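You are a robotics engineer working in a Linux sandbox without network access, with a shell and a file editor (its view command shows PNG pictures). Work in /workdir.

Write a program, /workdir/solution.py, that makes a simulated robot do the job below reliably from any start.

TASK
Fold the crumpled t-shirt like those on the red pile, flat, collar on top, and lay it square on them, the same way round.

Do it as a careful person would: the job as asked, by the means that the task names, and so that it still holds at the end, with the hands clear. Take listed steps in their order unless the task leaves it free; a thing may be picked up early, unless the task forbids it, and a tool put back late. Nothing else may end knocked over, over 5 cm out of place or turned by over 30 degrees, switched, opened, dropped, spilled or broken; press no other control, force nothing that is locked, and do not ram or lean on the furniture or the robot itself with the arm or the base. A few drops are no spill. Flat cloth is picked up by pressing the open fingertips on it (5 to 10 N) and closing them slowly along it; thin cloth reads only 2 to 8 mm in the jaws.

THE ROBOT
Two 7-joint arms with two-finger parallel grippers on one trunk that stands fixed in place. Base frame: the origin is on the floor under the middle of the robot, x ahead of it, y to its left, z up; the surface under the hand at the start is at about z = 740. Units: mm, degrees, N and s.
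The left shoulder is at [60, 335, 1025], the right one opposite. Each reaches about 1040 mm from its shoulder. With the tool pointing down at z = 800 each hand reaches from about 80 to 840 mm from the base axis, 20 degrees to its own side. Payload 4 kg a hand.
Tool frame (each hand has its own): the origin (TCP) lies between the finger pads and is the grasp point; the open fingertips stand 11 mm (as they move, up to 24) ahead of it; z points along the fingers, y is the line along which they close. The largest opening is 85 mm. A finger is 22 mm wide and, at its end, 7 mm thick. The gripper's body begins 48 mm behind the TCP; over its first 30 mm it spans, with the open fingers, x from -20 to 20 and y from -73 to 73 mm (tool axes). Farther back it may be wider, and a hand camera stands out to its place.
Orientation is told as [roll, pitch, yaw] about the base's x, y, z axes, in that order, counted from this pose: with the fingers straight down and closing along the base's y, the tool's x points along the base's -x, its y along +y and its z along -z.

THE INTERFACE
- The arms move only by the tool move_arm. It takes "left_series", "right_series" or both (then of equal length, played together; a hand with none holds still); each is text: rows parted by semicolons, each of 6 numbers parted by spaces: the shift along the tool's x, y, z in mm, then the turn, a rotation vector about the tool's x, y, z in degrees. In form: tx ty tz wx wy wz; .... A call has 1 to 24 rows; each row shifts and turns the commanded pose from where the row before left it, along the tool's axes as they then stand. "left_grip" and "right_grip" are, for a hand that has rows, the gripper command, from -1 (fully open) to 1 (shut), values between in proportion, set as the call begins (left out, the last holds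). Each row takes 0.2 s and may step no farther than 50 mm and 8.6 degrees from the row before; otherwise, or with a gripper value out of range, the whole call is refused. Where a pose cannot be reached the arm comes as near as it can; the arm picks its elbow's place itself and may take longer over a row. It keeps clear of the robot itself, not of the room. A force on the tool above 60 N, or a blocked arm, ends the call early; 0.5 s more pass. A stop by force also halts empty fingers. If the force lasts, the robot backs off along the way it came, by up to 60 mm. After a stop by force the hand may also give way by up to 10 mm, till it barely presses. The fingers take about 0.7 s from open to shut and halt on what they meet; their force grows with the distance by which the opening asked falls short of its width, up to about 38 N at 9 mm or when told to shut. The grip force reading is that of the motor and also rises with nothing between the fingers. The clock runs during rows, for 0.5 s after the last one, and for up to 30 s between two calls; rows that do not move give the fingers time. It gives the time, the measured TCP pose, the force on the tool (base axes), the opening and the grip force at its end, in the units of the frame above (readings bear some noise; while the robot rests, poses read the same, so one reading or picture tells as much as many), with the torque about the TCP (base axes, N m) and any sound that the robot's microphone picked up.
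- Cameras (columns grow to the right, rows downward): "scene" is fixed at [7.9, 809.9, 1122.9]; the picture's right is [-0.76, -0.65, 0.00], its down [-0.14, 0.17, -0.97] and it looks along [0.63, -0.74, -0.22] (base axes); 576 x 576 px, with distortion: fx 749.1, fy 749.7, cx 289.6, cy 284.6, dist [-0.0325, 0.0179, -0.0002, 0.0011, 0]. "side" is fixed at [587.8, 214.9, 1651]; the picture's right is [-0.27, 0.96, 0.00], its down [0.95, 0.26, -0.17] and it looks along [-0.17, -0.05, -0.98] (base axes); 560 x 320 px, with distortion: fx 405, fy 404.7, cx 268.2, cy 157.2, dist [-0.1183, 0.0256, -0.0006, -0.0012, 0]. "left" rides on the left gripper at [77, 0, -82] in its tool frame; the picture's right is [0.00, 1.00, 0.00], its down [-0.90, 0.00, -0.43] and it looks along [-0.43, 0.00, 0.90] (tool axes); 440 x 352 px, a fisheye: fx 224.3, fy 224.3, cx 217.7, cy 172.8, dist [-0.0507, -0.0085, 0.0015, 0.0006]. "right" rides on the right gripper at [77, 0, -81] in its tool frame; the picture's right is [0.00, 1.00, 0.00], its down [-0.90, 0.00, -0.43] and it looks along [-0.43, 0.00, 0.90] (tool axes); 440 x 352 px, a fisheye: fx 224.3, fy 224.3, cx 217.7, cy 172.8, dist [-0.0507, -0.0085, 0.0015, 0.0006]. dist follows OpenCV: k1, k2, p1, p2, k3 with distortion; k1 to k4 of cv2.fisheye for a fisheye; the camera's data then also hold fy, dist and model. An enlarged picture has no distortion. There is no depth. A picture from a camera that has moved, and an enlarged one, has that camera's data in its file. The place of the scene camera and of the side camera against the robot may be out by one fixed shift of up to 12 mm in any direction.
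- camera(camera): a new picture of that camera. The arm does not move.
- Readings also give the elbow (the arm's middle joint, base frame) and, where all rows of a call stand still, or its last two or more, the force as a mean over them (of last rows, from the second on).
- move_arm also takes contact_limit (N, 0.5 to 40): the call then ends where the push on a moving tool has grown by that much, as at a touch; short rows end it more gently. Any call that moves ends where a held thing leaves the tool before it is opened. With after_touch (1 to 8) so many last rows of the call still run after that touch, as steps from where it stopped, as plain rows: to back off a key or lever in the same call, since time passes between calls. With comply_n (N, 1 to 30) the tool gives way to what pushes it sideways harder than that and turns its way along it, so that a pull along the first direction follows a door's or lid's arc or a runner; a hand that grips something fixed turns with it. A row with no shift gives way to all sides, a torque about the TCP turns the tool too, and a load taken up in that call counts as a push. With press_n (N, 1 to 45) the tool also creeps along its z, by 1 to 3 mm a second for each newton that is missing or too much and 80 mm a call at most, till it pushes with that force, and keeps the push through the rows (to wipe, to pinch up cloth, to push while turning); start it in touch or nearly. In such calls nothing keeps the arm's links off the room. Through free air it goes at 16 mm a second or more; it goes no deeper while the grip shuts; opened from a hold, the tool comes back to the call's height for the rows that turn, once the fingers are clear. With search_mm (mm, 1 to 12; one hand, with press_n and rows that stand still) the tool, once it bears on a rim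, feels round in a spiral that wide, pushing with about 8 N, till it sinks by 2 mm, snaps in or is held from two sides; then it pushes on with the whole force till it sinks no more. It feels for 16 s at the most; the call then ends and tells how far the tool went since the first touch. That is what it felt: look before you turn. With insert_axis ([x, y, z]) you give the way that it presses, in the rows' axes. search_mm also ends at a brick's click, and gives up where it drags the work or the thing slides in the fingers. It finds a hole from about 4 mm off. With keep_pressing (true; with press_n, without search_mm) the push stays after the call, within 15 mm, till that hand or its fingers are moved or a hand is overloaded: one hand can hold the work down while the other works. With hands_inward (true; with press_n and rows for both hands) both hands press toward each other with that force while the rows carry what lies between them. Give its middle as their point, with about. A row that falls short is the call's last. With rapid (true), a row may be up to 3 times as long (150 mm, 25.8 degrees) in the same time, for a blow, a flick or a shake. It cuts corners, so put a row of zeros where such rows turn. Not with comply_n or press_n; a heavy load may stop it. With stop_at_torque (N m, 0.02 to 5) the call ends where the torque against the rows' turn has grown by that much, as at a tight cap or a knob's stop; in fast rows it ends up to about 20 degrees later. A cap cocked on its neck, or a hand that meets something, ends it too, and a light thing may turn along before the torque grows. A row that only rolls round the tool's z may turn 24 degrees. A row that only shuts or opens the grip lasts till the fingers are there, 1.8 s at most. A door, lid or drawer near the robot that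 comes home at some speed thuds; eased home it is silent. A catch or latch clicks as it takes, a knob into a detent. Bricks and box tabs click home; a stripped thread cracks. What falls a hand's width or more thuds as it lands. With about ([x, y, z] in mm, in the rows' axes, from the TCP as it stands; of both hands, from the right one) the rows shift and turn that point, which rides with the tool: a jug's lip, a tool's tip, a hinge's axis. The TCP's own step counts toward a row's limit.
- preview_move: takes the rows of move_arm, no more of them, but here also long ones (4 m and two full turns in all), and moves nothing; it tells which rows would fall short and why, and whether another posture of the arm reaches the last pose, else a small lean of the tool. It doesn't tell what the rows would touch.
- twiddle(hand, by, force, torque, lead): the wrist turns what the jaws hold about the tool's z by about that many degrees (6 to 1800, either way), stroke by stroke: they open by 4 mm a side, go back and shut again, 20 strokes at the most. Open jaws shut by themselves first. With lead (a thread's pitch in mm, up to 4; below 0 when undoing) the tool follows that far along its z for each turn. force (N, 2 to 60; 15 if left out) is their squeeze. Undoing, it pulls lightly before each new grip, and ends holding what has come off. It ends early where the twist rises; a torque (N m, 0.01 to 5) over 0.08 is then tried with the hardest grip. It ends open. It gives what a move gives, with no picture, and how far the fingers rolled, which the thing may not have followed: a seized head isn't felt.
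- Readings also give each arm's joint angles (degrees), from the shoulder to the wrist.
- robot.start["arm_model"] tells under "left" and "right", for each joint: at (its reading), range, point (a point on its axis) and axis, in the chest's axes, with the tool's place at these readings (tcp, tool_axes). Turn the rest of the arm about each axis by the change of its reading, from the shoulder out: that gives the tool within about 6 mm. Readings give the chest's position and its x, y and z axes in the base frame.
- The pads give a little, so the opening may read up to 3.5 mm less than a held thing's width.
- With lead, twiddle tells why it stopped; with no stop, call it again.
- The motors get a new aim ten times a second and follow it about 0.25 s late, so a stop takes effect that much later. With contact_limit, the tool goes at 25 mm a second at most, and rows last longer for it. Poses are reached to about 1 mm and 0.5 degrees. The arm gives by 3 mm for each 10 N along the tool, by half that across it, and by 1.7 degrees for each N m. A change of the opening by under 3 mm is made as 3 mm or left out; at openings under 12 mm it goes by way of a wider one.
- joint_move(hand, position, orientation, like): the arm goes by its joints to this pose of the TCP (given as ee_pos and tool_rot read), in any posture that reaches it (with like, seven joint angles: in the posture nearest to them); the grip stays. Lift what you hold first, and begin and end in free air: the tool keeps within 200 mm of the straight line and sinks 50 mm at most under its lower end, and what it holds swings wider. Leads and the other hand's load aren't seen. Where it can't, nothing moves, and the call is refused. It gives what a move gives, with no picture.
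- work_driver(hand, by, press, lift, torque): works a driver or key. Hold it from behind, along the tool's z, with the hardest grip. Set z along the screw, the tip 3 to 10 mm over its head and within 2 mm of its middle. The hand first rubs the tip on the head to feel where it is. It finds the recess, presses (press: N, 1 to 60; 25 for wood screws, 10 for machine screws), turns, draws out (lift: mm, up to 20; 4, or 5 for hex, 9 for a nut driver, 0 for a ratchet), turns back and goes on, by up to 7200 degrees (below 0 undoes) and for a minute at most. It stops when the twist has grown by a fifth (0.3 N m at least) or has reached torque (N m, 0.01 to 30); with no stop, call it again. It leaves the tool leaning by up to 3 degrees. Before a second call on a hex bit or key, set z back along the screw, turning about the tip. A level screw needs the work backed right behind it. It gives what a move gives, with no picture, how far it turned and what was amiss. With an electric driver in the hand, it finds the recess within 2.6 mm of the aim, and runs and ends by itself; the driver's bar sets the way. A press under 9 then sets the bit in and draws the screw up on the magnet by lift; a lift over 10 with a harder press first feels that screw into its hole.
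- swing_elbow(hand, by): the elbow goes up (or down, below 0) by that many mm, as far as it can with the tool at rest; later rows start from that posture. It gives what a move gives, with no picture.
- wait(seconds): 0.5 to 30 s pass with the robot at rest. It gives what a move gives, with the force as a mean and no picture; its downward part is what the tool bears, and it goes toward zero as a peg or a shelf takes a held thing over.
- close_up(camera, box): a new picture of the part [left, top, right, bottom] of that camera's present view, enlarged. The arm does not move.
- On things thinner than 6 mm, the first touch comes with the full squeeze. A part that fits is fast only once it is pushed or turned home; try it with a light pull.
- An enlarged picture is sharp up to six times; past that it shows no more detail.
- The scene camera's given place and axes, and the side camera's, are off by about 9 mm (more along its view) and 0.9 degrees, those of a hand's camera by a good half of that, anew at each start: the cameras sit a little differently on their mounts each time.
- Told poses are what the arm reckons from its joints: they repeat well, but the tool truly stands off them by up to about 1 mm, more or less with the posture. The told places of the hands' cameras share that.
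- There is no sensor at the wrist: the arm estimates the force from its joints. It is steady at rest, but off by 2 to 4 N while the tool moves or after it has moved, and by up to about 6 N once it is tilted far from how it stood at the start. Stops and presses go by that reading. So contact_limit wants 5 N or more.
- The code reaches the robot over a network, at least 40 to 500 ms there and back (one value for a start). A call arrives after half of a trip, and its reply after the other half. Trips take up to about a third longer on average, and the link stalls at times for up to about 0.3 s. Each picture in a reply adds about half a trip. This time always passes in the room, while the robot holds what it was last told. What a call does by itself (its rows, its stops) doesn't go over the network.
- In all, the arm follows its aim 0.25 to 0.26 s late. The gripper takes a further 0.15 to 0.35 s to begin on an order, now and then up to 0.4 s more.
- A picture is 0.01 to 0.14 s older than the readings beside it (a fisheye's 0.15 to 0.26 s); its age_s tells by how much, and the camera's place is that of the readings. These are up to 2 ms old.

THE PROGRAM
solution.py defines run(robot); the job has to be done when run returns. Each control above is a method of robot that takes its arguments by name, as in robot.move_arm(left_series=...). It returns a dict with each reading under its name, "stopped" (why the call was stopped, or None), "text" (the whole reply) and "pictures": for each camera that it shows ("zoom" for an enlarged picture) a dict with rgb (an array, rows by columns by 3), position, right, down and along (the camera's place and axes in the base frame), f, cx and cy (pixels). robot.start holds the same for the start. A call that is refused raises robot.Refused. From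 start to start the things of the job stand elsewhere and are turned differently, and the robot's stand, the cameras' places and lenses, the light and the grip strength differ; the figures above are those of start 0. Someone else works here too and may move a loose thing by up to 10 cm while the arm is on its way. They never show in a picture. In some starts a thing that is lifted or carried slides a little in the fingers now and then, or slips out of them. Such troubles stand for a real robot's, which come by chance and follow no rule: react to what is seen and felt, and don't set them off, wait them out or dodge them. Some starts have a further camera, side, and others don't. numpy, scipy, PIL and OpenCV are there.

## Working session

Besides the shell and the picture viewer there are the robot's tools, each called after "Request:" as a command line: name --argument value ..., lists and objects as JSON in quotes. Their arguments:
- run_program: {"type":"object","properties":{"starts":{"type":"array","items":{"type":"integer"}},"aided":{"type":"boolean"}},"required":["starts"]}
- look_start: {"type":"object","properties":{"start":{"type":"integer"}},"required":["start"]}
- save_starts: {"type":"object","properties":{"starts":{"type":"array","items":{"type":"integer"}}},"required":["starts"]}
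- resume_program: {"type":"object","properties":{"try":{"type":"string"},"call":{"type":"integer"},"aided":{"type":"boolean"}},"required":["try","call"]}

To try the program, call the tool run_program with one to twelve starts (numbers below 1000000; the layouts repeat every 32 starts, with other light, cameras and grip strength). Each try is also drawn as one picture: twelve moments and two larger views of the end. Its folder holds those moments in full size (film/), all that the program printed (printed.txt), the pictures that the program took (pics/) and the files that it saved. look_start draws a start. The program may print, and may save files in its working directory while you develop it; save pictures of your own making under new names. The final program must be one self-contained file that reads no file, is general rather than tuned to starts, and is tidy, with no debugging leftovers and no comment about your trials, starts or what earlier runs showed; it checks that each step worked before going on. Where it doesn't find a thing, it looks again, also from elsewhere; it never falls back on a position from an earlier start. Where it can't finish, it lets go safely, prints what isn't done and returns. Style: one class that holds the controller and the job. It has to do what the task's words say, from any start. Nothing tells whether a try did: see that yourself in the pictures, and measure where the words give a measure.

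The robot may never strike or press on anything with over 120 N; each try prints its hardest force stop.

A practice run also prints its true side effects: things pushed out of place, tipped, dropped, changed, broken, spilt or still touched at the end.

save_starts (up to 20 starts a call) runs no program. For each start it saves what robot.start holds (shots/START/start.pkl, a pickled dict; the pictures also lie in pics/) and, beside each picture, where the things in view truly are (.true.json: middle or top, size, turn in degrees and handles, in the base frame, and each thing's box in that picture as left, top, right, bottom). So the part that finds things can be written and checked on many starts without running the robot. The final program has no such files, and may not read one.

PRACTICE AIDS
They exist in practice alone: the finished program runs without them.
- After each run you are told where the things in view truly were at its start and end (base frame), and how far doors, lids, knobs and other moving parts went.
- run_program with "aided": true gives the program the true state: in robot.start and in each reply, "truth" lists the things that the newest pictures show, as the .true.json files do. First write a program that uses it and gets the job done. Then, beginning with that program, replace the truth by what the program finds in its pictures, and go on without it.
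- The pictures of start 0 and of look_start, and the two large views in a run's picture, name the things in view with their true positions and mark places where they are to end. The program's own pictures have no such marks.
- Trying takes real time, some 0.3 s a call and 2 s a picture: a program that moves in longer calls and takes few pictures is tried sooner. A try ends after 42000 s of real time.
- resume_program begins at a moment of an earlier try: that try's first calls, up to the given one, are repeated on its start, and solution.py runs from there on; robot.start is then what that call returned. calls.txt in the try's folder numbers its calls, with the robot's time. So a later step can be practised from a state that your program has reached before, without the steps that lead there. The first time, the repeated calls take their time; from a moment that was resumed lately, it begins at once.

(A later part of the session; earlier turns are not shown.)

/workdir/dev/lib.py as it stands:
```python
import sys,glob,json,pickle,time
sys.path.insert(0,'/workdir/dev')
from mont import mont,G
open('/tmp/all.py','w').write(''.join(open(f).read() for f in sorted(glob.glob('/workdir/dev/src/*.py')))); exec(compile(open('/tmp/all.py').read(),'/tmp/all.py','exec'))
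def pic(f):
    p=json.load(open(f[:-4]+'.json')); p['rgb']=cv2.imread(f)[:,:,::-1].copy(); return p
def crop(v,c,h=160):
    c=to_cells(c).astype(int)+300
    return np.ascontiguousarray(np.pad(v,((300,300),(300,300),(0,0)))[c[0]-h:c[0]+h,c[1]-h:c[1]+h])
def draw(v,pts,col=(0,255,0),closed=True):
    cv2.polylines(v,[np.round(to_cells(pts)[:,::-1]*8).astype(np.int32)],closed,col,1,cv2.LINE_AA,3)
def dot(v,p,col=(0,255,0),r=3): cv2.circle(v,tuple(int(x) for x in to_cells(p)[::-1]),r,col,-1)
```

```bash
cd /workdir; cat dev/src/e_job.py dev/src/f_run.py; cat dev/src/y_dev.py dev/exp.py dev/mk.sh
```

```text
    # Opening the shirt out

    def fitted(self, shirt, frame, lines):
        """The shirt's frame, length and fold lines, and the errors along its body's outline."""
        def visible(points):
            return (self.table_margin(points) > 6) & (self.pile_distance(points) > 35)

        return fit_outline(shirt, frame, lines, visible)

    def fit_whole(self, shirt, white, hem, meant):
        """The frame of the shirt if it lies spread out (else None), and by how far it isn't flat with its print up."""
        guesses = [] if meant is None else [meant]
        if hem is not None:
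            up = heading(hem[0] - hem[1]) - 90
            guesses.append(np.r_[hem.mean(0) + SHIRT_LENGTH * unit(up), up])
        fits = [fit for fit in (self.fitted(shirt, guess, {}) for guess in guesses) if np.percentile(fit[3], 70) < 16]
        if not fits:
            return None, np.inf
        frame, self.shirt_length, _, errors = min(fits, key=lambda fit: fit[3].mean())
        aside = abs(within(frame, middle(white))[0]) if area(white) > 2000 else np.inf
        return frame, max(np.percentile(errors, 90), aside, (SHIRT_LENGTH - self.shirt_length) / 2)

    def sharpest_tip(self, shirt):
        edge = contour(self.pinchable(shirt))
        tips = np.c_[edge, np.full(len(edge), 100)]
        reach = np.minimum(*(effort({hand: tips}) for hand in HANDS))
        score = corners(edge)[1] + 0.4 * length(edge - middle(shirt)) - 8 * reach - 100 * (self.pile_distance(edge) < 35)
        return edge[score.argmax()]

    def far_tips(self, shirt):
        """The tip that hung lowest from the line last held, and the tip farthest from that."""
        edge = contour(self.pinchable(shirt))
        depth = length(edge[:, None] - np.linspace(*self.held, 12)).min(-1)
        sharp = 0.25 * corners(edge)[1]
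        first = edge[(depth + sharp).argmax()]
        return first, edge[(length(edge - first) + sharp).argmax()]

    def outer_tips(self, shirt, frame):
        """The two tips that reach out farthest to the sides, well away from the hem: the sleeves."""
        edge = contour(self.pinchable(shirt))
        across, down = within(frame, edge).T
        return [edge[(side * across - 0.5 * np.maximum(down, SLEEVE_TIP[1])).argmax()] for side in (1, -1)]

    def any_spot(self, shirt):
        spots = VIEW_POINTS[self.pinchable(shirt)]
        return spots[self.random.integers(len(spots))]

    def open_out(self):
        """Works on the shirt till it lies flat with its print up; returns its frame.

        Hung from any point, its lowest point is a corner. Hung from two corners in turn, it soon
        hangs from its sleeves, which frees the hem; hung from the hem, it frees the collar.
        """
        meant, steps, setbacks = None, [], 0
        while setbacks < 6:
            shirt, white = self.see_shirt()
            step, hem, frame = "take back", None, None
            if area(self.pinchable(shirt)) > 12000:
                hem = find_hem(shirt, meant)
                frame, misfit = self.fit_whole(shirt, white, hem, meant)
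                if setbacks and hem is None and frame is not None:
                    hem = self.nearest_tips(shirt, place(frame, mirrored([HALF_OUTLINE[-1]])))
                flat_lays = steps.count("hem") + steps.count("shoulders")
                if flat_lays and misfit < 8 + 2 * flat_lays:
                    if self.can_fold(frame):
                        return frame
                    self.shunned.append(self.last_lay)
                step = "draw out" if setbacks >= 3 or flat_lays >= 8 else self.next_step(steps, shirt, white, hem, frame)
            elif setbacks >= 2:
                raise OutOfTries("the shirt is out of sight or out of reach")
            steps = [] if step in ("take back", "draw out") else steps + [step]
            try:
                meant, setbacks = self.take_step(step, shirt, hem, meant if frame is None else frame, setbacks), 0
            except Trouble as trouble:
                setbacks += 1
                if self.recover(trouble):
                    meant, steps = None, []
        raise Trouble("the shirt couldn't be laid flat")

    def next_step(self, steps, shirt, white, hem, frame):
        """What to do with the shirt as it lies, after these steps since it was last drawn out."""
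        if frame is not None and area(white) < 400 and steps[-1:] in (["hem"], ["shoulders"]):
            # Too little cloth shows where the shirt has been flattened from the side.
            return "turn over" if area(shirt) > 116000 else "draw out"
        if hem is not None and steps[-1:] != ["hem"] and (frame is not None or len(steps) < 12):
            return "hem"
        if frame is not None:
            return "shoulders"
        patience = 6 if area(shirt) > 72000 else 4
        return "spread" if self.held is not None and steps.count("spread") < patience else "draw out"

    def take_step(self, step, shirt, hem, frame, setbacks):
        """Handles the shirt, which lies about in that frame if one is known. Returns the frame meant for it, or None."""
        if step == "hem":
            return self.lay_flat(shirt, hem, by_hem=True)
        if step == "shoulders":
            return self.lay_flat(shirt, self.nearest_tips(shirt, place(frame, mirrored([SHOULDER_SEAM]))), by_hem=False)
        if step == "turn over":
            return self.turn_over(shirt, frame)
        if step == "spread":
            self.spread(shirt, self.far_tips(shirt) if frame is None else self.outer_tips(shirt, frame))
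        elif step == "draw out":
            tip = (self.any_spot(shirt) if setbacks >= 2 else
                   self.sharpest_tip(shirt) if self.held is None else self.far_tips(shirt)[0])
            self.draw_out(find_pinch(self.pinchable(shirt), tip))
        else:
            self.take_back()
        return None

    def recover(self, trouble):
        """Frees the hands after a step that failed. Returns whether cloth was laid down."""
        if isinstance(trouble, OutOfReach):
            self.shunned.append(self.last_lay)
        return self.let_go()

    def let_go(self):
        """Frees and parks both hands, laying down what they hold. Returns whether they held cloth."""
        holder = min(filter(self.holds, HANDS), default=None,
                     key=lambda hand: length(self.pose(hand)[:2] - SHOULDER[hand][:2]))
        self.grip([hand for hand in HANDS if hand != holder], 45)
        self.rise(HANDS)
        if holder:
            with suppress(Trouble):
                self.unwind(OTHER[holder], self.parked(OTHER[holder]))
            self.put_down(holder)
        with suppress(Trouble):
            self.park()
        return holder is not None

    def put_down(self, hand):
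        """Lays the shirt that hangs from this hand out as a strip, or else lowers it on a free place."""
        spots = np.linspace(self.edges[0] + 250, (self.edges[0, 0] + 250, self.edges[1, 1] - 250), 30)
        spot = spots[(np.abs(spots[:, 1] - SIDE[hand] * 280) + 9 * np.maximum(170 - self.pile_distance(spots), 0)).argmin()]
        high, low = self.eased({hand: [(*spot, TABLE + up, self.bearing(hand, spot), 0, 0) for up in (470, 60)]}, 40)[0][hand]
        self.held, self.shirt_place = None, spot
        with suppress(Trouble):
            self.unwind(hand, high)
            self.draw_out({hand: high[[0, 1, 3]]}, in_hand=True)
        if self.holds(hand):
            with suppress(Trouble):
                self.travel({hand: low})
        self.grip([hand], 45)
        self.rise([hand])

    # Folding

    taper, apart, land = 2, 58, 0

    def tuck_plans(self, frame, side, line, height):
        """Plans to lift the shirt along a line and lay it back so that the side beyond ends up under."""
        path = [(0, 90, 0), (0, -0.5, 0), (-0.8 * height, height, 0), (-0.95 * height, height - 5, 0),
                (-65, 55, 20), (-15, 20, 30), (20, 6, 30), (10, 70, 15)]
        tracks = [[(*place(frame, (side * (line + wider + out), down)), TABLE + up, frame[2], 0, -side * roll)
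                   for out, up, roll in path] for wider, down in ((-self.taper, 44), (self.taper, self.shirt_length - 17))]
        return self.fold_plans(tracks, [(14, 45, roll) for roll in (10, 0, 30, 30, 20, 20, 20, 40)])

    def stack_plans(self, strip):
        """Plans to lift the strip across its middle and lay it on the pile so that its lower half ends up under."""
        fold, top = self.pile_size[1] + 3, self.pile_top + 6
        goal = np.r_[self.pile[:2], strip[2] + wrap(self.pile[2] - strip[2])]
        path = [(strip, fold, TABLE + 90, 0), (strip, fold, TABLE - 1, 0), (strip, fold - 85, TABLE + 125, 12),
                (strip, fold - 130, top + 235, 25), (goal, 15 - self.land, top + 225, 25), (goal, 25 - self.land, top + 195, 25),
                (goal, 96, top + 150, 25), (goal, 160, top + 60, 25), (goal, fold - 33, top + 8, 35), (goal, fold - 9, top + 60, 25)]
        tracks = [[(*place(at, (side * self.apart, down)), z, at[2] + 90, 0, -lean) for at, down, z, lean in path] for side in (1, -1)]
        return self.fold_plans(tracks, [(10, 25, roll) for roll in (10, 4, 30, 40, 45, 45, 40, 35, 30, 40)])

    def can_fold(self, frame):
        """Whether the arms can fold a shirt that lies flat in this frame, and bring it onto the pile."""
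        if self.fold_cost(frame)[1] <= MOST_STRAIN:
            with suppress(OutOfReach):
                self.approach(workable(self.stack_plans(frame), 60 + 40 * len(self.shunned)), 70)
                return True
        return False

    def fold(self, options, opening, thickness=0):
        """Carries out the best of these plans that the arms can follow."""
        plan = self.pinch(workable(options, most_strain=2 * MOST_STRAIN), opening, thickness)
        self.held = None
        self.lay_down({hand: poses[2:] for hand, poses in plan.items()}, 35, 24)

    def fold_sides(self, frame):
        """Tucks both sides under; returns the frame in the middle of the strip that is left."""
        lines, half = {}, self.pile_size[0] / 2 - 1
        first = min((1, -1), key=lambda side: length(place(frame, (side * 150, 200)) - self.pile_middle))
        for side, height in ((first, 190), (-first, 165)):
            line = half - 1 - 0.5 * (lines[first] - half) if lines else half - 3
            self.fold(self.tuck_plans(frame, side, line, height), 30)
            shirt, white = self.see_shirt()
            if area(white) < 2000:
                raise Trouble("the print isn't on top after a tuck")
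            frame, self.shirt_length, lines, errors = self.fitted(
                shirt, np.r_[place(frame, (side * 15, 0)), frame[2]], {**lines, side: line})
            if np.percentile(errors, 90) > 14 or abs(lines[side] - half) > 20:
                raise Trouble("a side didn't fold under neatly")
        return np.r_[place(frame, ((lines[1] - lines[-1]) / 2, 0)), frame[2]]

    def inspect(self):
        """How far the shirt on the pile is off in each respect, as shares of what may pass."""
        picture = self.look(self.pile_middle, 230)[1]
        white = cloth_and_print(top_view(picture, self.pile_top + 30))[1] & (self.pile_distance(VIEW_POINTS) < 0)
        if area(white) < 2000:
            return {"its print isn't on top": np.inf}
        shirt = topmost_shirt(top_view(picture, self.pile_top + 15), white)
        frame, size, _ = fit_packet(shirt, self.pile_middle, [self.pile[2]])
        edge, wanted = contour(shirt), self.pile_size + 6
        own, on_pile = within(frame, edge), within(self.pile, edge) - [0, self.pile_size[1] / 2]
        missing = edge_distance(shirt)(place(frame, resample(packet_outline(*size), 6)))
        return {"its size is off": np.abs([size - wanted, np.ptp(own, axis=0) - wanted - 4]).max() / 20,
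                "a part sticks out": box_distance(own, size * [-0.5, 0], size * [0.5, 1]).max() / 13,
                "it isn't square": missing.max() / 18,
                "its collar isn't in the middle": abs(within(frame, middle(white))[0]) / 14,
                "its edges are off": np.abs([on_pile.min(0) + wanted / 2, on_pile.max(0) - wanted / 2]).max() / 20,
                "it lies askew": abs(wrap(frame[2] - self.pile[2])) / 7}

    def work(self):
        """Does the job, starting afresh where a step fails. Returns what is still amiss, or None."""
        self.survey()
        for _ in range(8):
            try:
                strip = self.fold_sides(self.open_out())
                self.measure_pile()
                self.fold(self.stack_plans(strip), 70, 5.5)
                self.shirt_place = None
                amiss = ", ".join(flaw for flaw, share in self.inspect().items() if share > 1)
                if not amiss or self.pinches > MOST_PINCHES - 15:
                    break
            except Trouble as trouble:
                amiss = str(trouble)
                self.recover(trouble)
        return amiss or None

def run(robot):
    folder = ShirtFolder(robot)
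    try:
        amiss = folder.work()
    except (Trouble, OutOfTries) as trouble:
        amiss = str(trouble)
    with suppress(Trouble):
        folder.let_go()
    print(f"Not done: the shirt doesn't lie neatly on the pile ({amiss})." if amiss else "The shirt lies folded on the pile.")

import time,os,re,builtins,pickle,traceback,sys
np.set_printoptions(suppress=True,precision=1,linewidth=200)
def log(*a):
    with open('log.txt','a') as f: builtins.print(*a,file=f)
KEEP=('mounts','edges','pile','pile_size','pile_top','shirt_place','calls','held','shirt_length')
class Dev(ShirtFolder):
    limit=9000; again=False
    def __init__(s,robot):
        super().__init__(robot); s.t0=time.time(); s.n=0; s.calls=0; s.view=None; s.finals=0; s.known={}
        m=re.search(r'start(\d+)',os.getcwd()); s.id=int(m.group(1)) if m else -1
    def vary(s): pass
    def par(s): return f't{s.taper} a{s.apart} l{s.land}'
    def inspect(s):
        r=super().inspect(); s.shots=[s.last[1]]; t=s.truth(); s.finals+=1
        log('  * FINAL',s.finals,{k[-10:]:round(float(v),2) for k,v in r.items()},'pile',s.pile,s.pile_size,round(s.pile_top),'par',s.par())
        s.view=top_view(s.shots[0],s.pile_top+15); s.c=s.pile_middle; s.n+=1
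        cv2.polylines(s.view,[to_cells(place(s.pile,packet_outline(*s.pile_size)))[:,::-1].round().astype(np.int32)],True,(0,255,0)); s.save(); s.view=None
        hand='left' if s.pile_middle[1]>0 else 'right'
        try:
            for turn in (SIDE[hand]*-80,):
                d=s.bearing(hand,s.pile_middle)+turn
                s.travel({hand:np.r_[s.pile_middle-230*unit(d),TABLE+160,d+180,-42,0]},rest=2); w=s.picture(hand)
                q=project(w,np.c_[s.pile_middle+170*unit(np.arange(0,360,30)),np.tile([TABLE,TABLE+90],6)]); b=np.r_[np.clip(q.min(0),0,(440,352)),np.clip(q.max(0),0,(440,352))]
                s.shots.append(s.picture(hand,[int(v) for v in b]))
                s.rise([hand]); s.move({hand:[s.pose(hand)+[0,0,150,0,0,0]]})
        except Trouble as e: log('side view',e)
        s.park()
        pickle.dump({k:getattr(s,k) for k in KEEP+('shots',)}|{'truth':t,'r':r},open(f'final{s.finals}.pkl','wb'))
        s.vary()
        if s.again and time.time()-s.t0>s.limit-2600: log('ABORT done'); raise SystemExit
        return {'again':2} if s.again else r
    def fitted(s,shirt,frame,lines):
        r=super().fitted(shirt,frame,lines); log(f'  * fit {r[0]} { {k:round(float(v)) for k,v in r[2].items()} } len {r[1]:.0f} body {np.percentile(r[3],[50,70,90,100])} print {area(s.white):.0f}',within(r[0],middle(s.white)) if s.white.any() else ''); return r
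    def can_fold(s,frame):
        r=super().can_fold(frame); log('  * can_fold',r); return r
    def fold_sides(s,frame):
        s.strip=super().fold_sides(frame); log('  * PACKET',s.n,s.strip,s.par()); return s.strip
    def recover(s,trouble): log(f'  * trouble {trouble}'); return super().recover(trouble)
    def call(s,control,**kw):
        r=super().call(control,**kw); s.calls+=1; l=s.state
        if control in('camera','close_up'): return r
        if control=='preview_move':
            if 'fall short' in r['text']: log('      preview',r['text'][:250])
            return r
        if time.time()-s.t0>s.limit: log('ABORT time'); raise SystemExit
        st=[f.name for f in traceback.extract_stack()[:-1] if f.filename==traceback.extract_stack()[-1].filename and f.name not in('run','work','move','<genexpr>')]
        n=max([v.count(';')+1 for k,v in kw.items() if k.endswith('series')]+[0])
        log(f"[{time.time()-s.t0:5.0f}] #{s.calls} t={l['t']:.1f} {'>'.join(st[-3:])} {n}r {(l['stopped'] or '')[:90]}",*[f"{h[0].upper()}{s.pose(h).round().astype(int).tolist()} F{l[h+'_ft_force']} w{l[h+'_width']} q{np.round(l[h+'_joint angles']).astype(int).tolist()}".replace(', ',',') for h in HANDS if h+'_series' in kw or kw.get('hand')==h])
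        for ln in r['text'].split('\n'):
            if not re.match(r'(t:|left_|right_|chest|left joints|right joints|stop)',ln): log('      !',ln[:200])
        return r
    def truth(s):
        t=s.state.get('truth')
        if t is None: return None
        if isinstance(t,dict): t=t['things']
        out=None
        for x in t:
            if 'lies_open' in x: log('   truth',{k:v for k,v in x.items() if k not in('name','box')}); out=x
            elif 'yaw' in x:
                k=x['centre'][2]>760; v=np.r_[x['centre'][:2],x['yaw']]
                if k not in s.known or np.abs(v-s.known[k]).max()>2: log('  * PILE',k,v,'was',s.known.get(k)); s.known[k]=v
        return out
    def see_shirt(s,height=3):
        shirt,white=super().see_shirt(height); s.white=white; t=s.truth(); s.n+=1
        s.view=top_view(s.seen[1],743); s.c=middle(shirt) if shirt.any() else s.pile_middle; s.save()
        pickle.dump({k:getattr(s,k) for k in KEEP}|{'pic':s.seen[1],'truth':t},open(f's{s.n:02d}.pkl','wb'))
        log(f'  * SEE {s.n} at call {s.calls} area {area(shirt):.0f} print {area(white):.0f}'); return shirt,white
    def save(s):
        c=to_cells(s.c).astype(int)+200
        cv2.imwrite(f'c{s.n:02d}.png',np.pad(s.view,((200,200),(200,200),(0,0)))[c[0]-160:c[0]+160,c[1]-160:c[1]+160,::-1])
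    def pinch(s,plans,opening,thickness=0):
        plan=plans[0] if plans else {}
        fr=[(f.f_code.co_name,f.f_locals) for f,_ in traceback.walk_stack(sys._getframe())]
        op=[('hem' if v['by_hem'] else 'shoulders') if n=='lay_flat' else 'tuck' if n=='fold_sides' else n for n,v in fr if n in('take_back','draw_out','spread','lay_flat','turn_over','fold_sides')]
        op=op[-1].replace('fold_in_','') if op else 'stack'; log('  * OP',op,s.last_lay,s.par())
        if s.view is not None:
            for h,p in plan.items():
                a,b=(tuple(int(v) for v in to_cells(p[1][:2]+k*opening/2*unit(p[1][3]+90))[::-1]) for k in(1,-1))
                cv2.line(s.view,a,b,(0,255,0) if h=='left' else (0,160,255),2)
            c=to_cells(s.c).astype(int); cv2.putText(s.view,op,(int(c[1])-145,int(c[0])+152),0,0.6,(0,0,255),2); s.save()
        return super().pinch(plans,opening,thickness)
    def plans_for(s,tracks,give,drift=LOOSE_DRIFT):
        r=super().plans_for(tracks,give,drift); log(f'      plan {list(tracks)} {r[0][1]:.1f} {r[0][2]:.1f}'); return r
    def look(s,*a,**k):
        s.last=super().look(*a,**k)
        if a[1]==320: s.seen=s.last
        return s.last
def guarded(f):
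    def run(robot):
        try: f(robot)
        except (Exception,SystemExit): log(traceback.format_exc())
    return run
class Exp(Dev):
    limit=9500; again=True
    def vary(s):
        k=s.id+s.finals
        s.apart=(58,66)[k%2]; s.land=(0,15)[(s.id//2+s.finals)%2]
@guarded
def run(robot):
    e=Exp(robot); e.vary(); log(e.work())
cd /workdir; cat dev/src/*.py ${1:-dev/exp.py} > solution.py; python3 -m py_compile solution.py; date
```

```bash
cd /workdir; cat dev/sm.sh dev/fin.py dev/ed.py dev/smoke.py; python3 dev/fin.py 'runs/029_*' 5 0.9; grep -h "FINAL" runs/029_*/log.txt | cut -c1-260
```

```text
cd /workdir; for d in $(ls -dv runs/$1_start*); do echo "== ${d##*_}: $(grep -E '^\[' $d/log.txt | tail -1 | cut -c1-20) $(grep -E '\* OP|\* trouble|^ABORT|\* FINAL|Error|PILE.*was \[' $d/log.txt | sed -E 's/  \* OP (\w+).*/\1/; s/  \* trouble (.{0,70}).*/[!\1]/; s/.*FINAL.*/FINAL/; s/.*PILE.*/{PILE}/; s/draw_out/strip/; s/spread/sp/; s/shoulders/sh/; s/turn_over/turn/' | tr '\n' ' ')"; done
from lib import *
def fview(s,p,h,half=170,g=0.85):
    k=int(2*half/g); I=np.indices((k,k)); fr=s['pile']; P=place(fr,np.dstack([half-g*I[1],s['pile_size'][1]/2-half+g*I[0]]))
    px=project(p,np.dstack([P,np.full((k,k),h)])).astype(np.float32); v=cv2.remap(np.ascontiguousarray(p['rgb'][:,:,::-1]),px[...,0],px[...,1],cv2.INTER_CUBIC)
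    v=cv2.convertScaleAbs(v,alpha=1.3); o=packet_outline(*s['pile_size']); q=np.c_[(half-o[:,0])/g,(o[:,1]+half-s['pile_size'][1]/2)/g]
    cv2.polylines(v,[q.round().astype(np.int32)],True,(0,255,0),1,cv2.LINE_AA)
    t=s.get('truth')
    if t:
        for nm,p in zip(['H','H','S','S','N'],t['own_corners']+[t['neck']]):
            o=within(fr,np.array(p[:2])); q=(int((half-o[0])/g),int((o[1]+half-s['pile_size'][1]/2)/g)); cv2.circle(v,q,2,(0,255,255),-1); cv2.putText(v,f'{nm}{p[2]-782:.0f}',(q[0]+4,q[1]),0,0.4,(255,255,0),1)
        cv2.putText(v,f"top {t['top_z']-782:.0f}",(5,k-8),0,0.5,(0,0,0),1)
    return v
if __name__=='__main__':
    T=[];L=[]; side=len(sys.argv)>4
    for f in G(sys.argv[1]+'/final*.pkl'):
        s=pickle.load(open(f,'rb')); L.append(f[5:-4].replace('start','').replace('final',''))
        T.append(cv2.resize(s['shots'][-1]['rgb'][:,:,::-1],(440,int(440*s['shots'][-1]['rgb'].shape[0]/s['shots'][-1]['rgb'].shape[1]))) if side else fview(s,s['shots'][0],s['pile_top']+15))
        if side: T[-1]=np.pad(T[-1],((0,400),(0,0),(0,0)))[:300]
    mont(T,int(sys.argv[2]),labels=L,scale=float(sys.argv[3]))
def sub(f,a,b,n=1):
    p='/workdir/dev/src/'+f.removesuffix('.py')+'.py'; s=open(p).read(); assert s.count(a)>=1,(f,a); assert n is None or s.count(a)==n,(f,a,s.count(a)); open(p,'w').write(s.replace(a,b))
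def cut(f,a,z,b):
    p='/workdir/dev/src/'+f.removesuffix('.py')+'.py'; s=open(p).read(); i=s.index(a); j=s.index(z,i+1) if z else len(s); open(p,'w').write(s[:i]+b+s[j:])
from fake import *
class T(Off):
    def see_shirt(s,height=3): return s.script.pop(0)
    def pinch(s,plan,opening,thickness=0): return ShirtFolder.pinch(s,plan,opening,thickness)
b=T(FakeRobot()).setup('runs/020_start16',7); sh,wh=b.loose_cloth(b.pic)
def st(d,n,h=3): o=Off(FakeRobot()).setup(d,n); return o.loose_cloth(o.pic,h)
b.script=[st('runs/020_start16',n) for n in (6,7,8,9)]; b.held=None
f=b.open_out(); print(f,b.shirt_length)
f=b.fold_sides(f); print(f,b.shirt_length)
b.fold(b.stack_plans(f),70,5.5); print(b.res[-4:])
b.robot.w['left']=3.; b.state=b.robot.read(); print(b.let_go(),b.shirt_place)
b.take_back()
for f in G('runs/026_*/final*.pkl'):
    s=pickle.load(open(f,'rb')); b=T(FakeRobot()); vars(b).update({k:s[k] for k in('pile','pile_size','pile_top','edges')}); b.look=lambda *a:(None,s['shots'][0]); print(f[9:],{k[-9:]:round(float(v),2) for k,v in b.inspect().items()})
  * FINAL 1 {'ize is off': 0.32, 'sticks out': 0.47, "n't square": 0.55, 'the middle': 0.25, 'es are off': 0.28, 'lies askew': 0.0} pile [705.2 -25.5  -6.4] [176.8 217.9] 774 par t2 a58 l0
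  * FINAL 2 {'ize is off': 0.68, 'sticks out': 0.75, "n't square": 0.5, 'the middle': 0.14, 'es are off': 0.54, 'lies askew': 0.37} pile [705.1 -25.6  -6.4] [176.8 217.9] 774 par t2 a66 l15
  * FINAL 1 {'ize is off': 0.8, 'sticks out': 0.58, "n't square": 0.62, 'the middle': 0.06, 'es are off': 0.66, 'lies askew': 0.11} pile [ 500.  -396.2  340.4] [177.8 219.3] 778 par t2 a66 l0
  * FINAL 2 {'ize is off': 0.92, 'sticks out': 0.72, "n't square": 1.06, 'the middle': 0.59, 'es are off': 0.57, 'lies askew': 0.24} pile [ 499.9 -396.2  340.3] [177.8 219.3] 778 par t2 a58 l15
  * FINAL 1 {'ize is off': 0.42, 'sticks out': 0.7, "n't square": 0.61, 'the middle': 0.29, 'es are off': 0.46, 'lies askew': 0.02} pile [ 736.2 -188.4   28.9] [177.  217.6] 776 par t2 a58 l15
  * FINAL 2 {'ize is off': 1.01, 'sticks out': 1.19, "n't square": 0.92, 'the middle': 0.17, 'es are off': 0.89, 'lies askew': 0.44} pile [ 736.3 -187.7   29.1] [177.  217.6] 776 par t2 a66 l0
  * FINAL 1 {'ize is off': 0.86, 'sticks out': 0.98, "n't square": 1.14, 'the middle': 0.41, 'es are off': 1.32, 'lies askew': 0.99} pile [ 623.8 -408.6  -33.5] [178.4 220.9] 771 par t2 a58 l0
  * FINAL 2 {'ize is off': 1.01, 'sticks out': 1.04, "n't square": 0.74, 'the middle': 0.21, 'es are off': 0.73, 'lies askew': 0.03} pile [ 623.8 -408.6  326.4] [178.4 220.9] 771 par t2 a66 l15
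  * FINAL 1 {'ize is off': 0.76, 'sticks out': 0.57, "n't square": 0.59, 'the middle': 0.29, 'es are off': 0.54, 'lies askew': 0.17} pile [ 742.2 -133.3  328.2] [175.8 217.5] 773 par t2 a58 l15
  * FINAL 2 {'ize is off': 1.42, 'sticks out': 1.09, "n't square": 1.17, 'the middle': 0.4, 'es are off': 0.95, 'lies askew': 0.87} pile [ 742.3 -133.2  -31.8] [175.8 217.5] 773 par t2 a66 l0
  * FINAL 1 {'ize is off': 0.76, 'sticks out': 0.85, "n't square": 0.71, 'the middle': 0.08, 'es are off': 0.63, 'lies askew': 0.21} pile [720.2  83.1 -21.3] [175.6 217.1] 780 par t2 a66 l15
  * FINAL 1 {'ize is off': 0.98, 'sticks out': 0.55, "n't square": 1.48, 'the middle': 0.63, 'es are off': 0.74, 'lies askew': 0.7} pile [500.   35.6 332.7] [178.9 220.8] 778 par t2 a66 l0
  * FINAL 2 {'ize is off': 0.79, 'sticks out': 1.0, "n't square": 0.5, 'the middle': 0.22, 'es are off': 0.56, 'lies askew': 0.02} pile [500.1  36.9 -27. ] [178.9 220.8] 778 par t2 a58 l15
  * FINAL 1 {'ize is off': 0.32, 'sticks out': 0.64, "n't square": 0.4, 'the middle': 0.12, 'es are off': 0.45, 'lies askew': 0.3} pile [596.5  13.3  -5.1] [178.3 219.9] 776 par t2 a58 l15
  * FINAL 1 {'ize is off': 1.3, 'sticks out': 1.78, "n't square": 0.79, 'the middle': 0.67, 'es are off': 0.92, 'lies askew': 0.44} pile [578.9  97.3  16.9] [181.1 223.4] 776 par t2 a66 l15
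  * FINAL 2 {'ize is off': 1.52, 'sticks out': 0.7, "n't square": 0.86, 'the middle': 0.64, 'es are off': 1.2, 'lies askew': 0.68} pile [579.2  97.9  17.4] [181.1 223.4] 776 par t2 a58 l0
  * FINAL 1 {'ize is off': 0.72, 'sticks out': 0.92, "n't square": 0.56, 'the middle': 0.09, 'es are off': 0.86, 'lies askew': 0.08} pile [ 611.7 -267.7   24. ] [176.6 217.3] 779 par t2 a66 l15
  * FINAL 2 {'ize is off': 0.47, 'sticks out': 1.35, "n't square": 0.7, 'the middle': 0.67, 'es are off': 0.66, 'lies askew': 0.1} pile [ 611.4 -267.4   24. ] [176.6 217.3] 779 par t2 a58 l0
  * FINAL 1 {'ize is off': 0.54, 'sticks out': 0.35, "n't square": 0.71, 'the middle': 0.09, 'es are off': 0.5, 'lies askew': 0.25} pile [ 603.7 -357.6   19.8] [174.4 214.5] 780 par t2 a66 l15
```

View /workdir/dev/v.png

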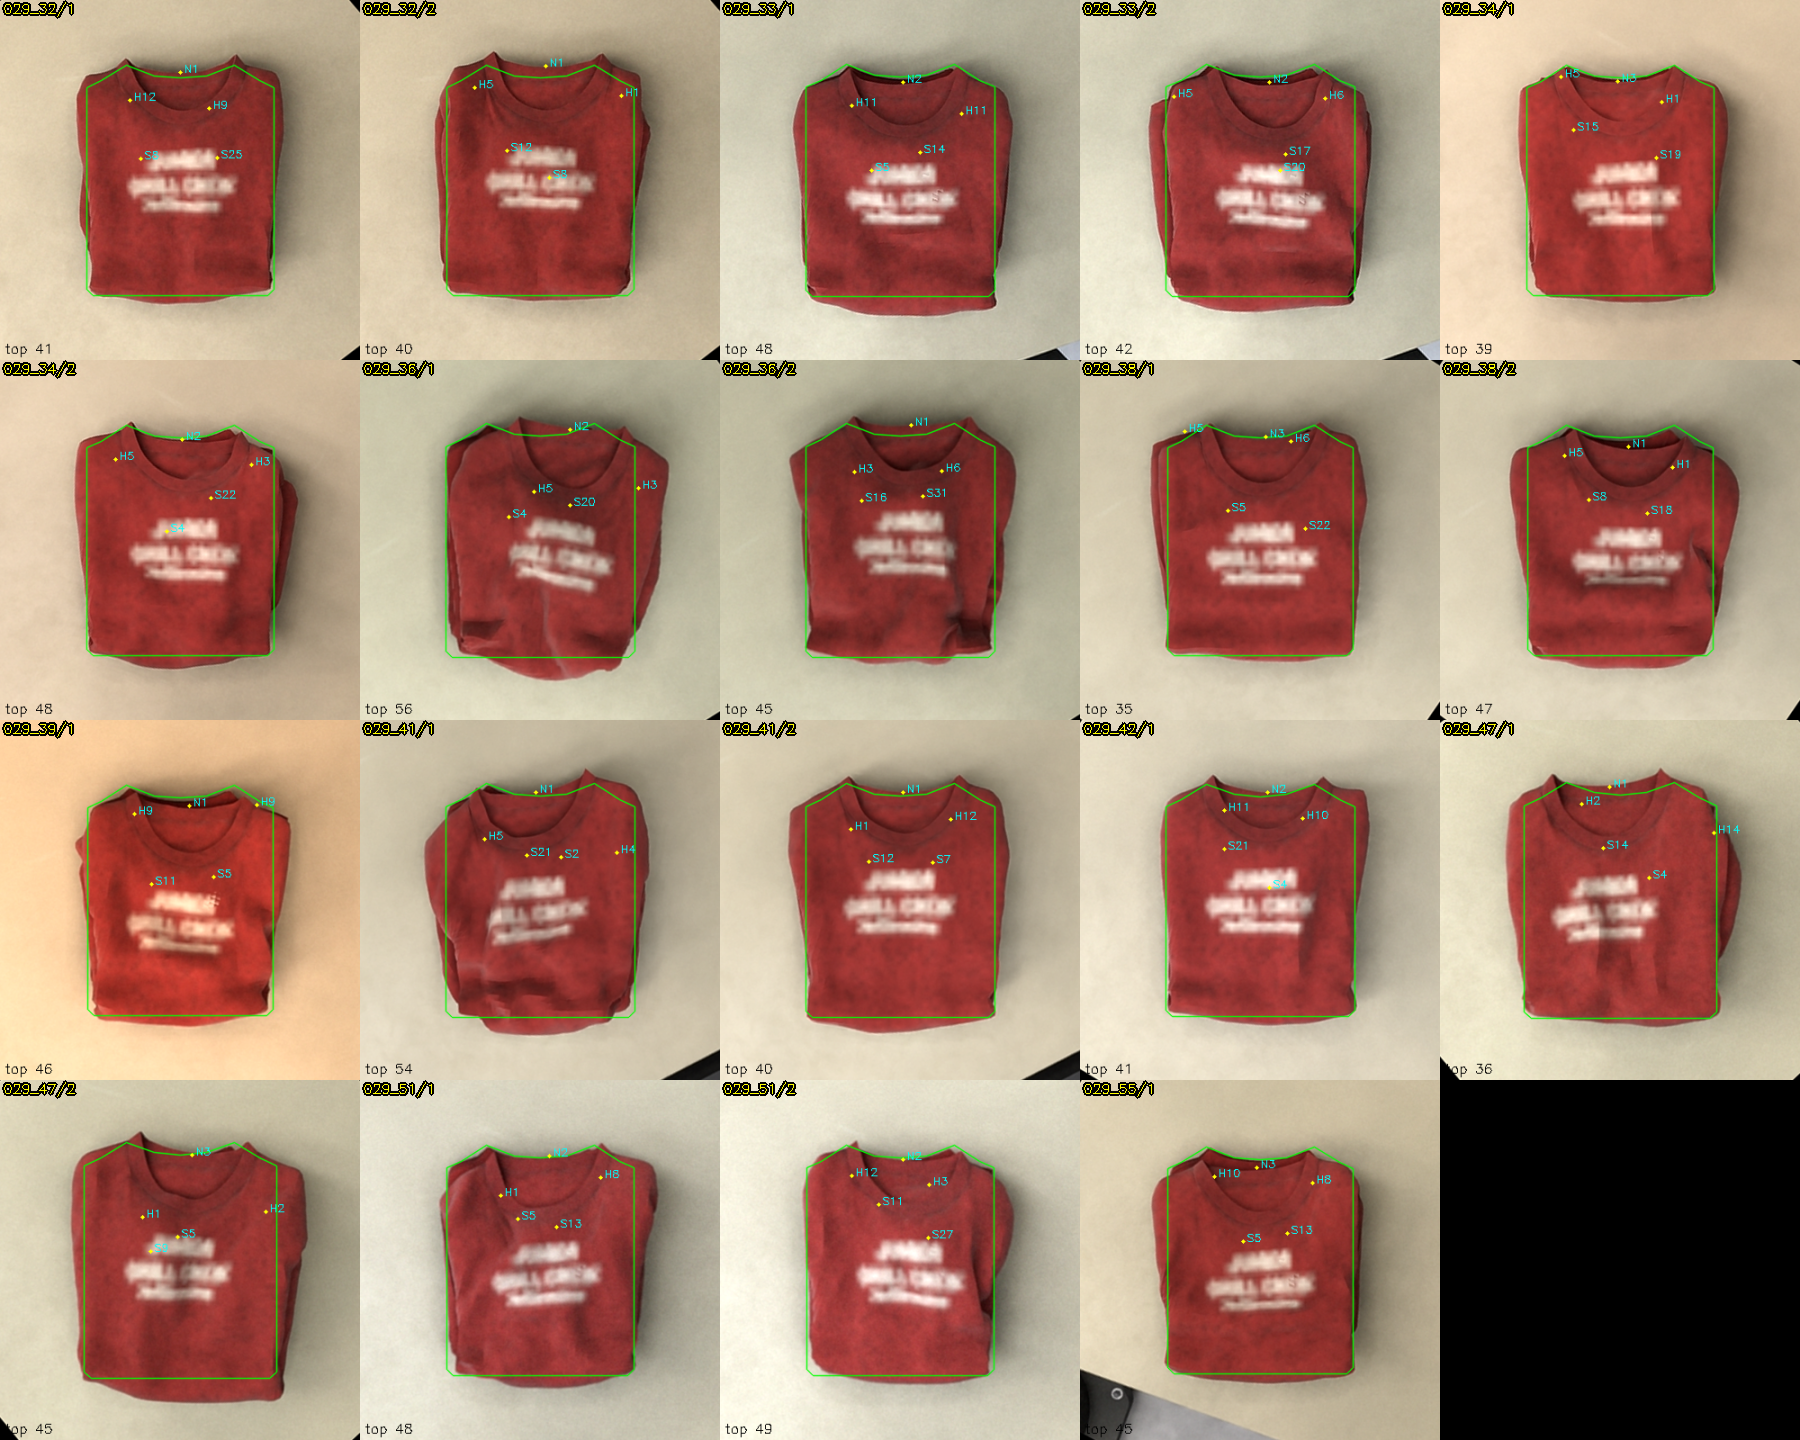

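```bash
cd /workdir; sh dev/sm.sh 029; for s in 42 59 55; do echo "=== $s"; n=$(grep -n "OP stack" runs/029_start$s/log.txt | cut -d: -f1 | tr '\n' ' '); echo $n; done
```

```text
== start32: [ 8537] #393 t=1079. strip sp sp [!the cloth slipped from the fingers] sp sp hem sh tuck tuck stack FINAL take_back sp hem [!the cloth slipped from the fingers] sp sp hem tuck tuck stack FINAL ABORT done 
== start33: [ 8223] #377 t=1006. strip sp sp sp hem tuck tuck stack FINAL take_back sp hem sp hem turn hem tuck tuck stack FINAL ABORT done 
== start34: [ 7263] #376 t=996.6 strip [!the cloth slipped from the fingers] strip sp sp sp hem turn hem tuck tuck stack FINAL take_back sp hem sh tuck tuck stack FINAL ABORT done 
== start36: [ 8003] #362 t=866.0 strip sp sp hem turn tuck tuck stack FINAL take_back sp sp sp hem turn tuck tuck stack FINAL ABORT done 
== start38: [ 7961] #369 t=987.4 strip sp sp sp sp hem tuck tuck stack FINAL take_back sp sp sp hem sh tuck tuck stack FINAL ABORT done 
== start39: [ 9499] #439 t=1173. strip sp sp [!the cloth slipped from the fingers] sp sp sp hem tuck tuck stack FINAL take_back sp sp hem sp hem strip sp sp hem turn hem ABORT time 
== start41: [ 9232] #460 t=1110. strip [!the cloth slipped from the fingers] strip sp sp sp sp strip sp sp hem turn hem tuck tuck stack FINAL take_back sp sp sp hem tuck tuck stack FINAL ABORT done 
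== start42: [ 9499] #494 t=1448. strip sp sp hem sh hem sh hem [!the arm stopped in row 2 (left hand): the held thing left the tool; th] tuck tuck stack FINAL take_back sp hem tuck tuck stack [!the left hand fell short] strip sp sp hem [!the arms would fall short] strip sp sp hem ABORT time 
== start47: [ 7992] #374 t=1059. strip sp sp sp hem turn hem sh tuck tuck stack FINAL take_back sp hem tuck tuck stack FINAL ABORT done 
== start51: [ 7897] #408 t=953.8 strip sp sp sp hem tuck tuck stack FINAL take_back sp [!the cloth slipped from the fingers] sp hem sh [!the arm stopped in row 2 (right hand): the held thing left the tool; t] hem sh hem tuck tuck stack FINAL ABORT done 
== start55: [ 8570] #389 t=1185. strip sp sp sp hem tuck tuck stack [!a pinch missed the cloth] strip sp sp hem turn hem sh hem tuck tuck stack FINAL ABORT done 
== start59: [ 9464] #410 t=1128. strip sp [!the arm stopped in row 1 (right hand): the held thing left the tool; t] sp sp sp hem [!the arms would fall short] strip sp sp hem [!the arms would fall short] strip sp sp sp sp strip sp hem tuck tuck stack [!the arm stopped in row 3 (left hand): the arm was blocked (arm near th] strip sp ABORT time 
=== 42
441 630
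=== 59
482
=== 55
197 554
```

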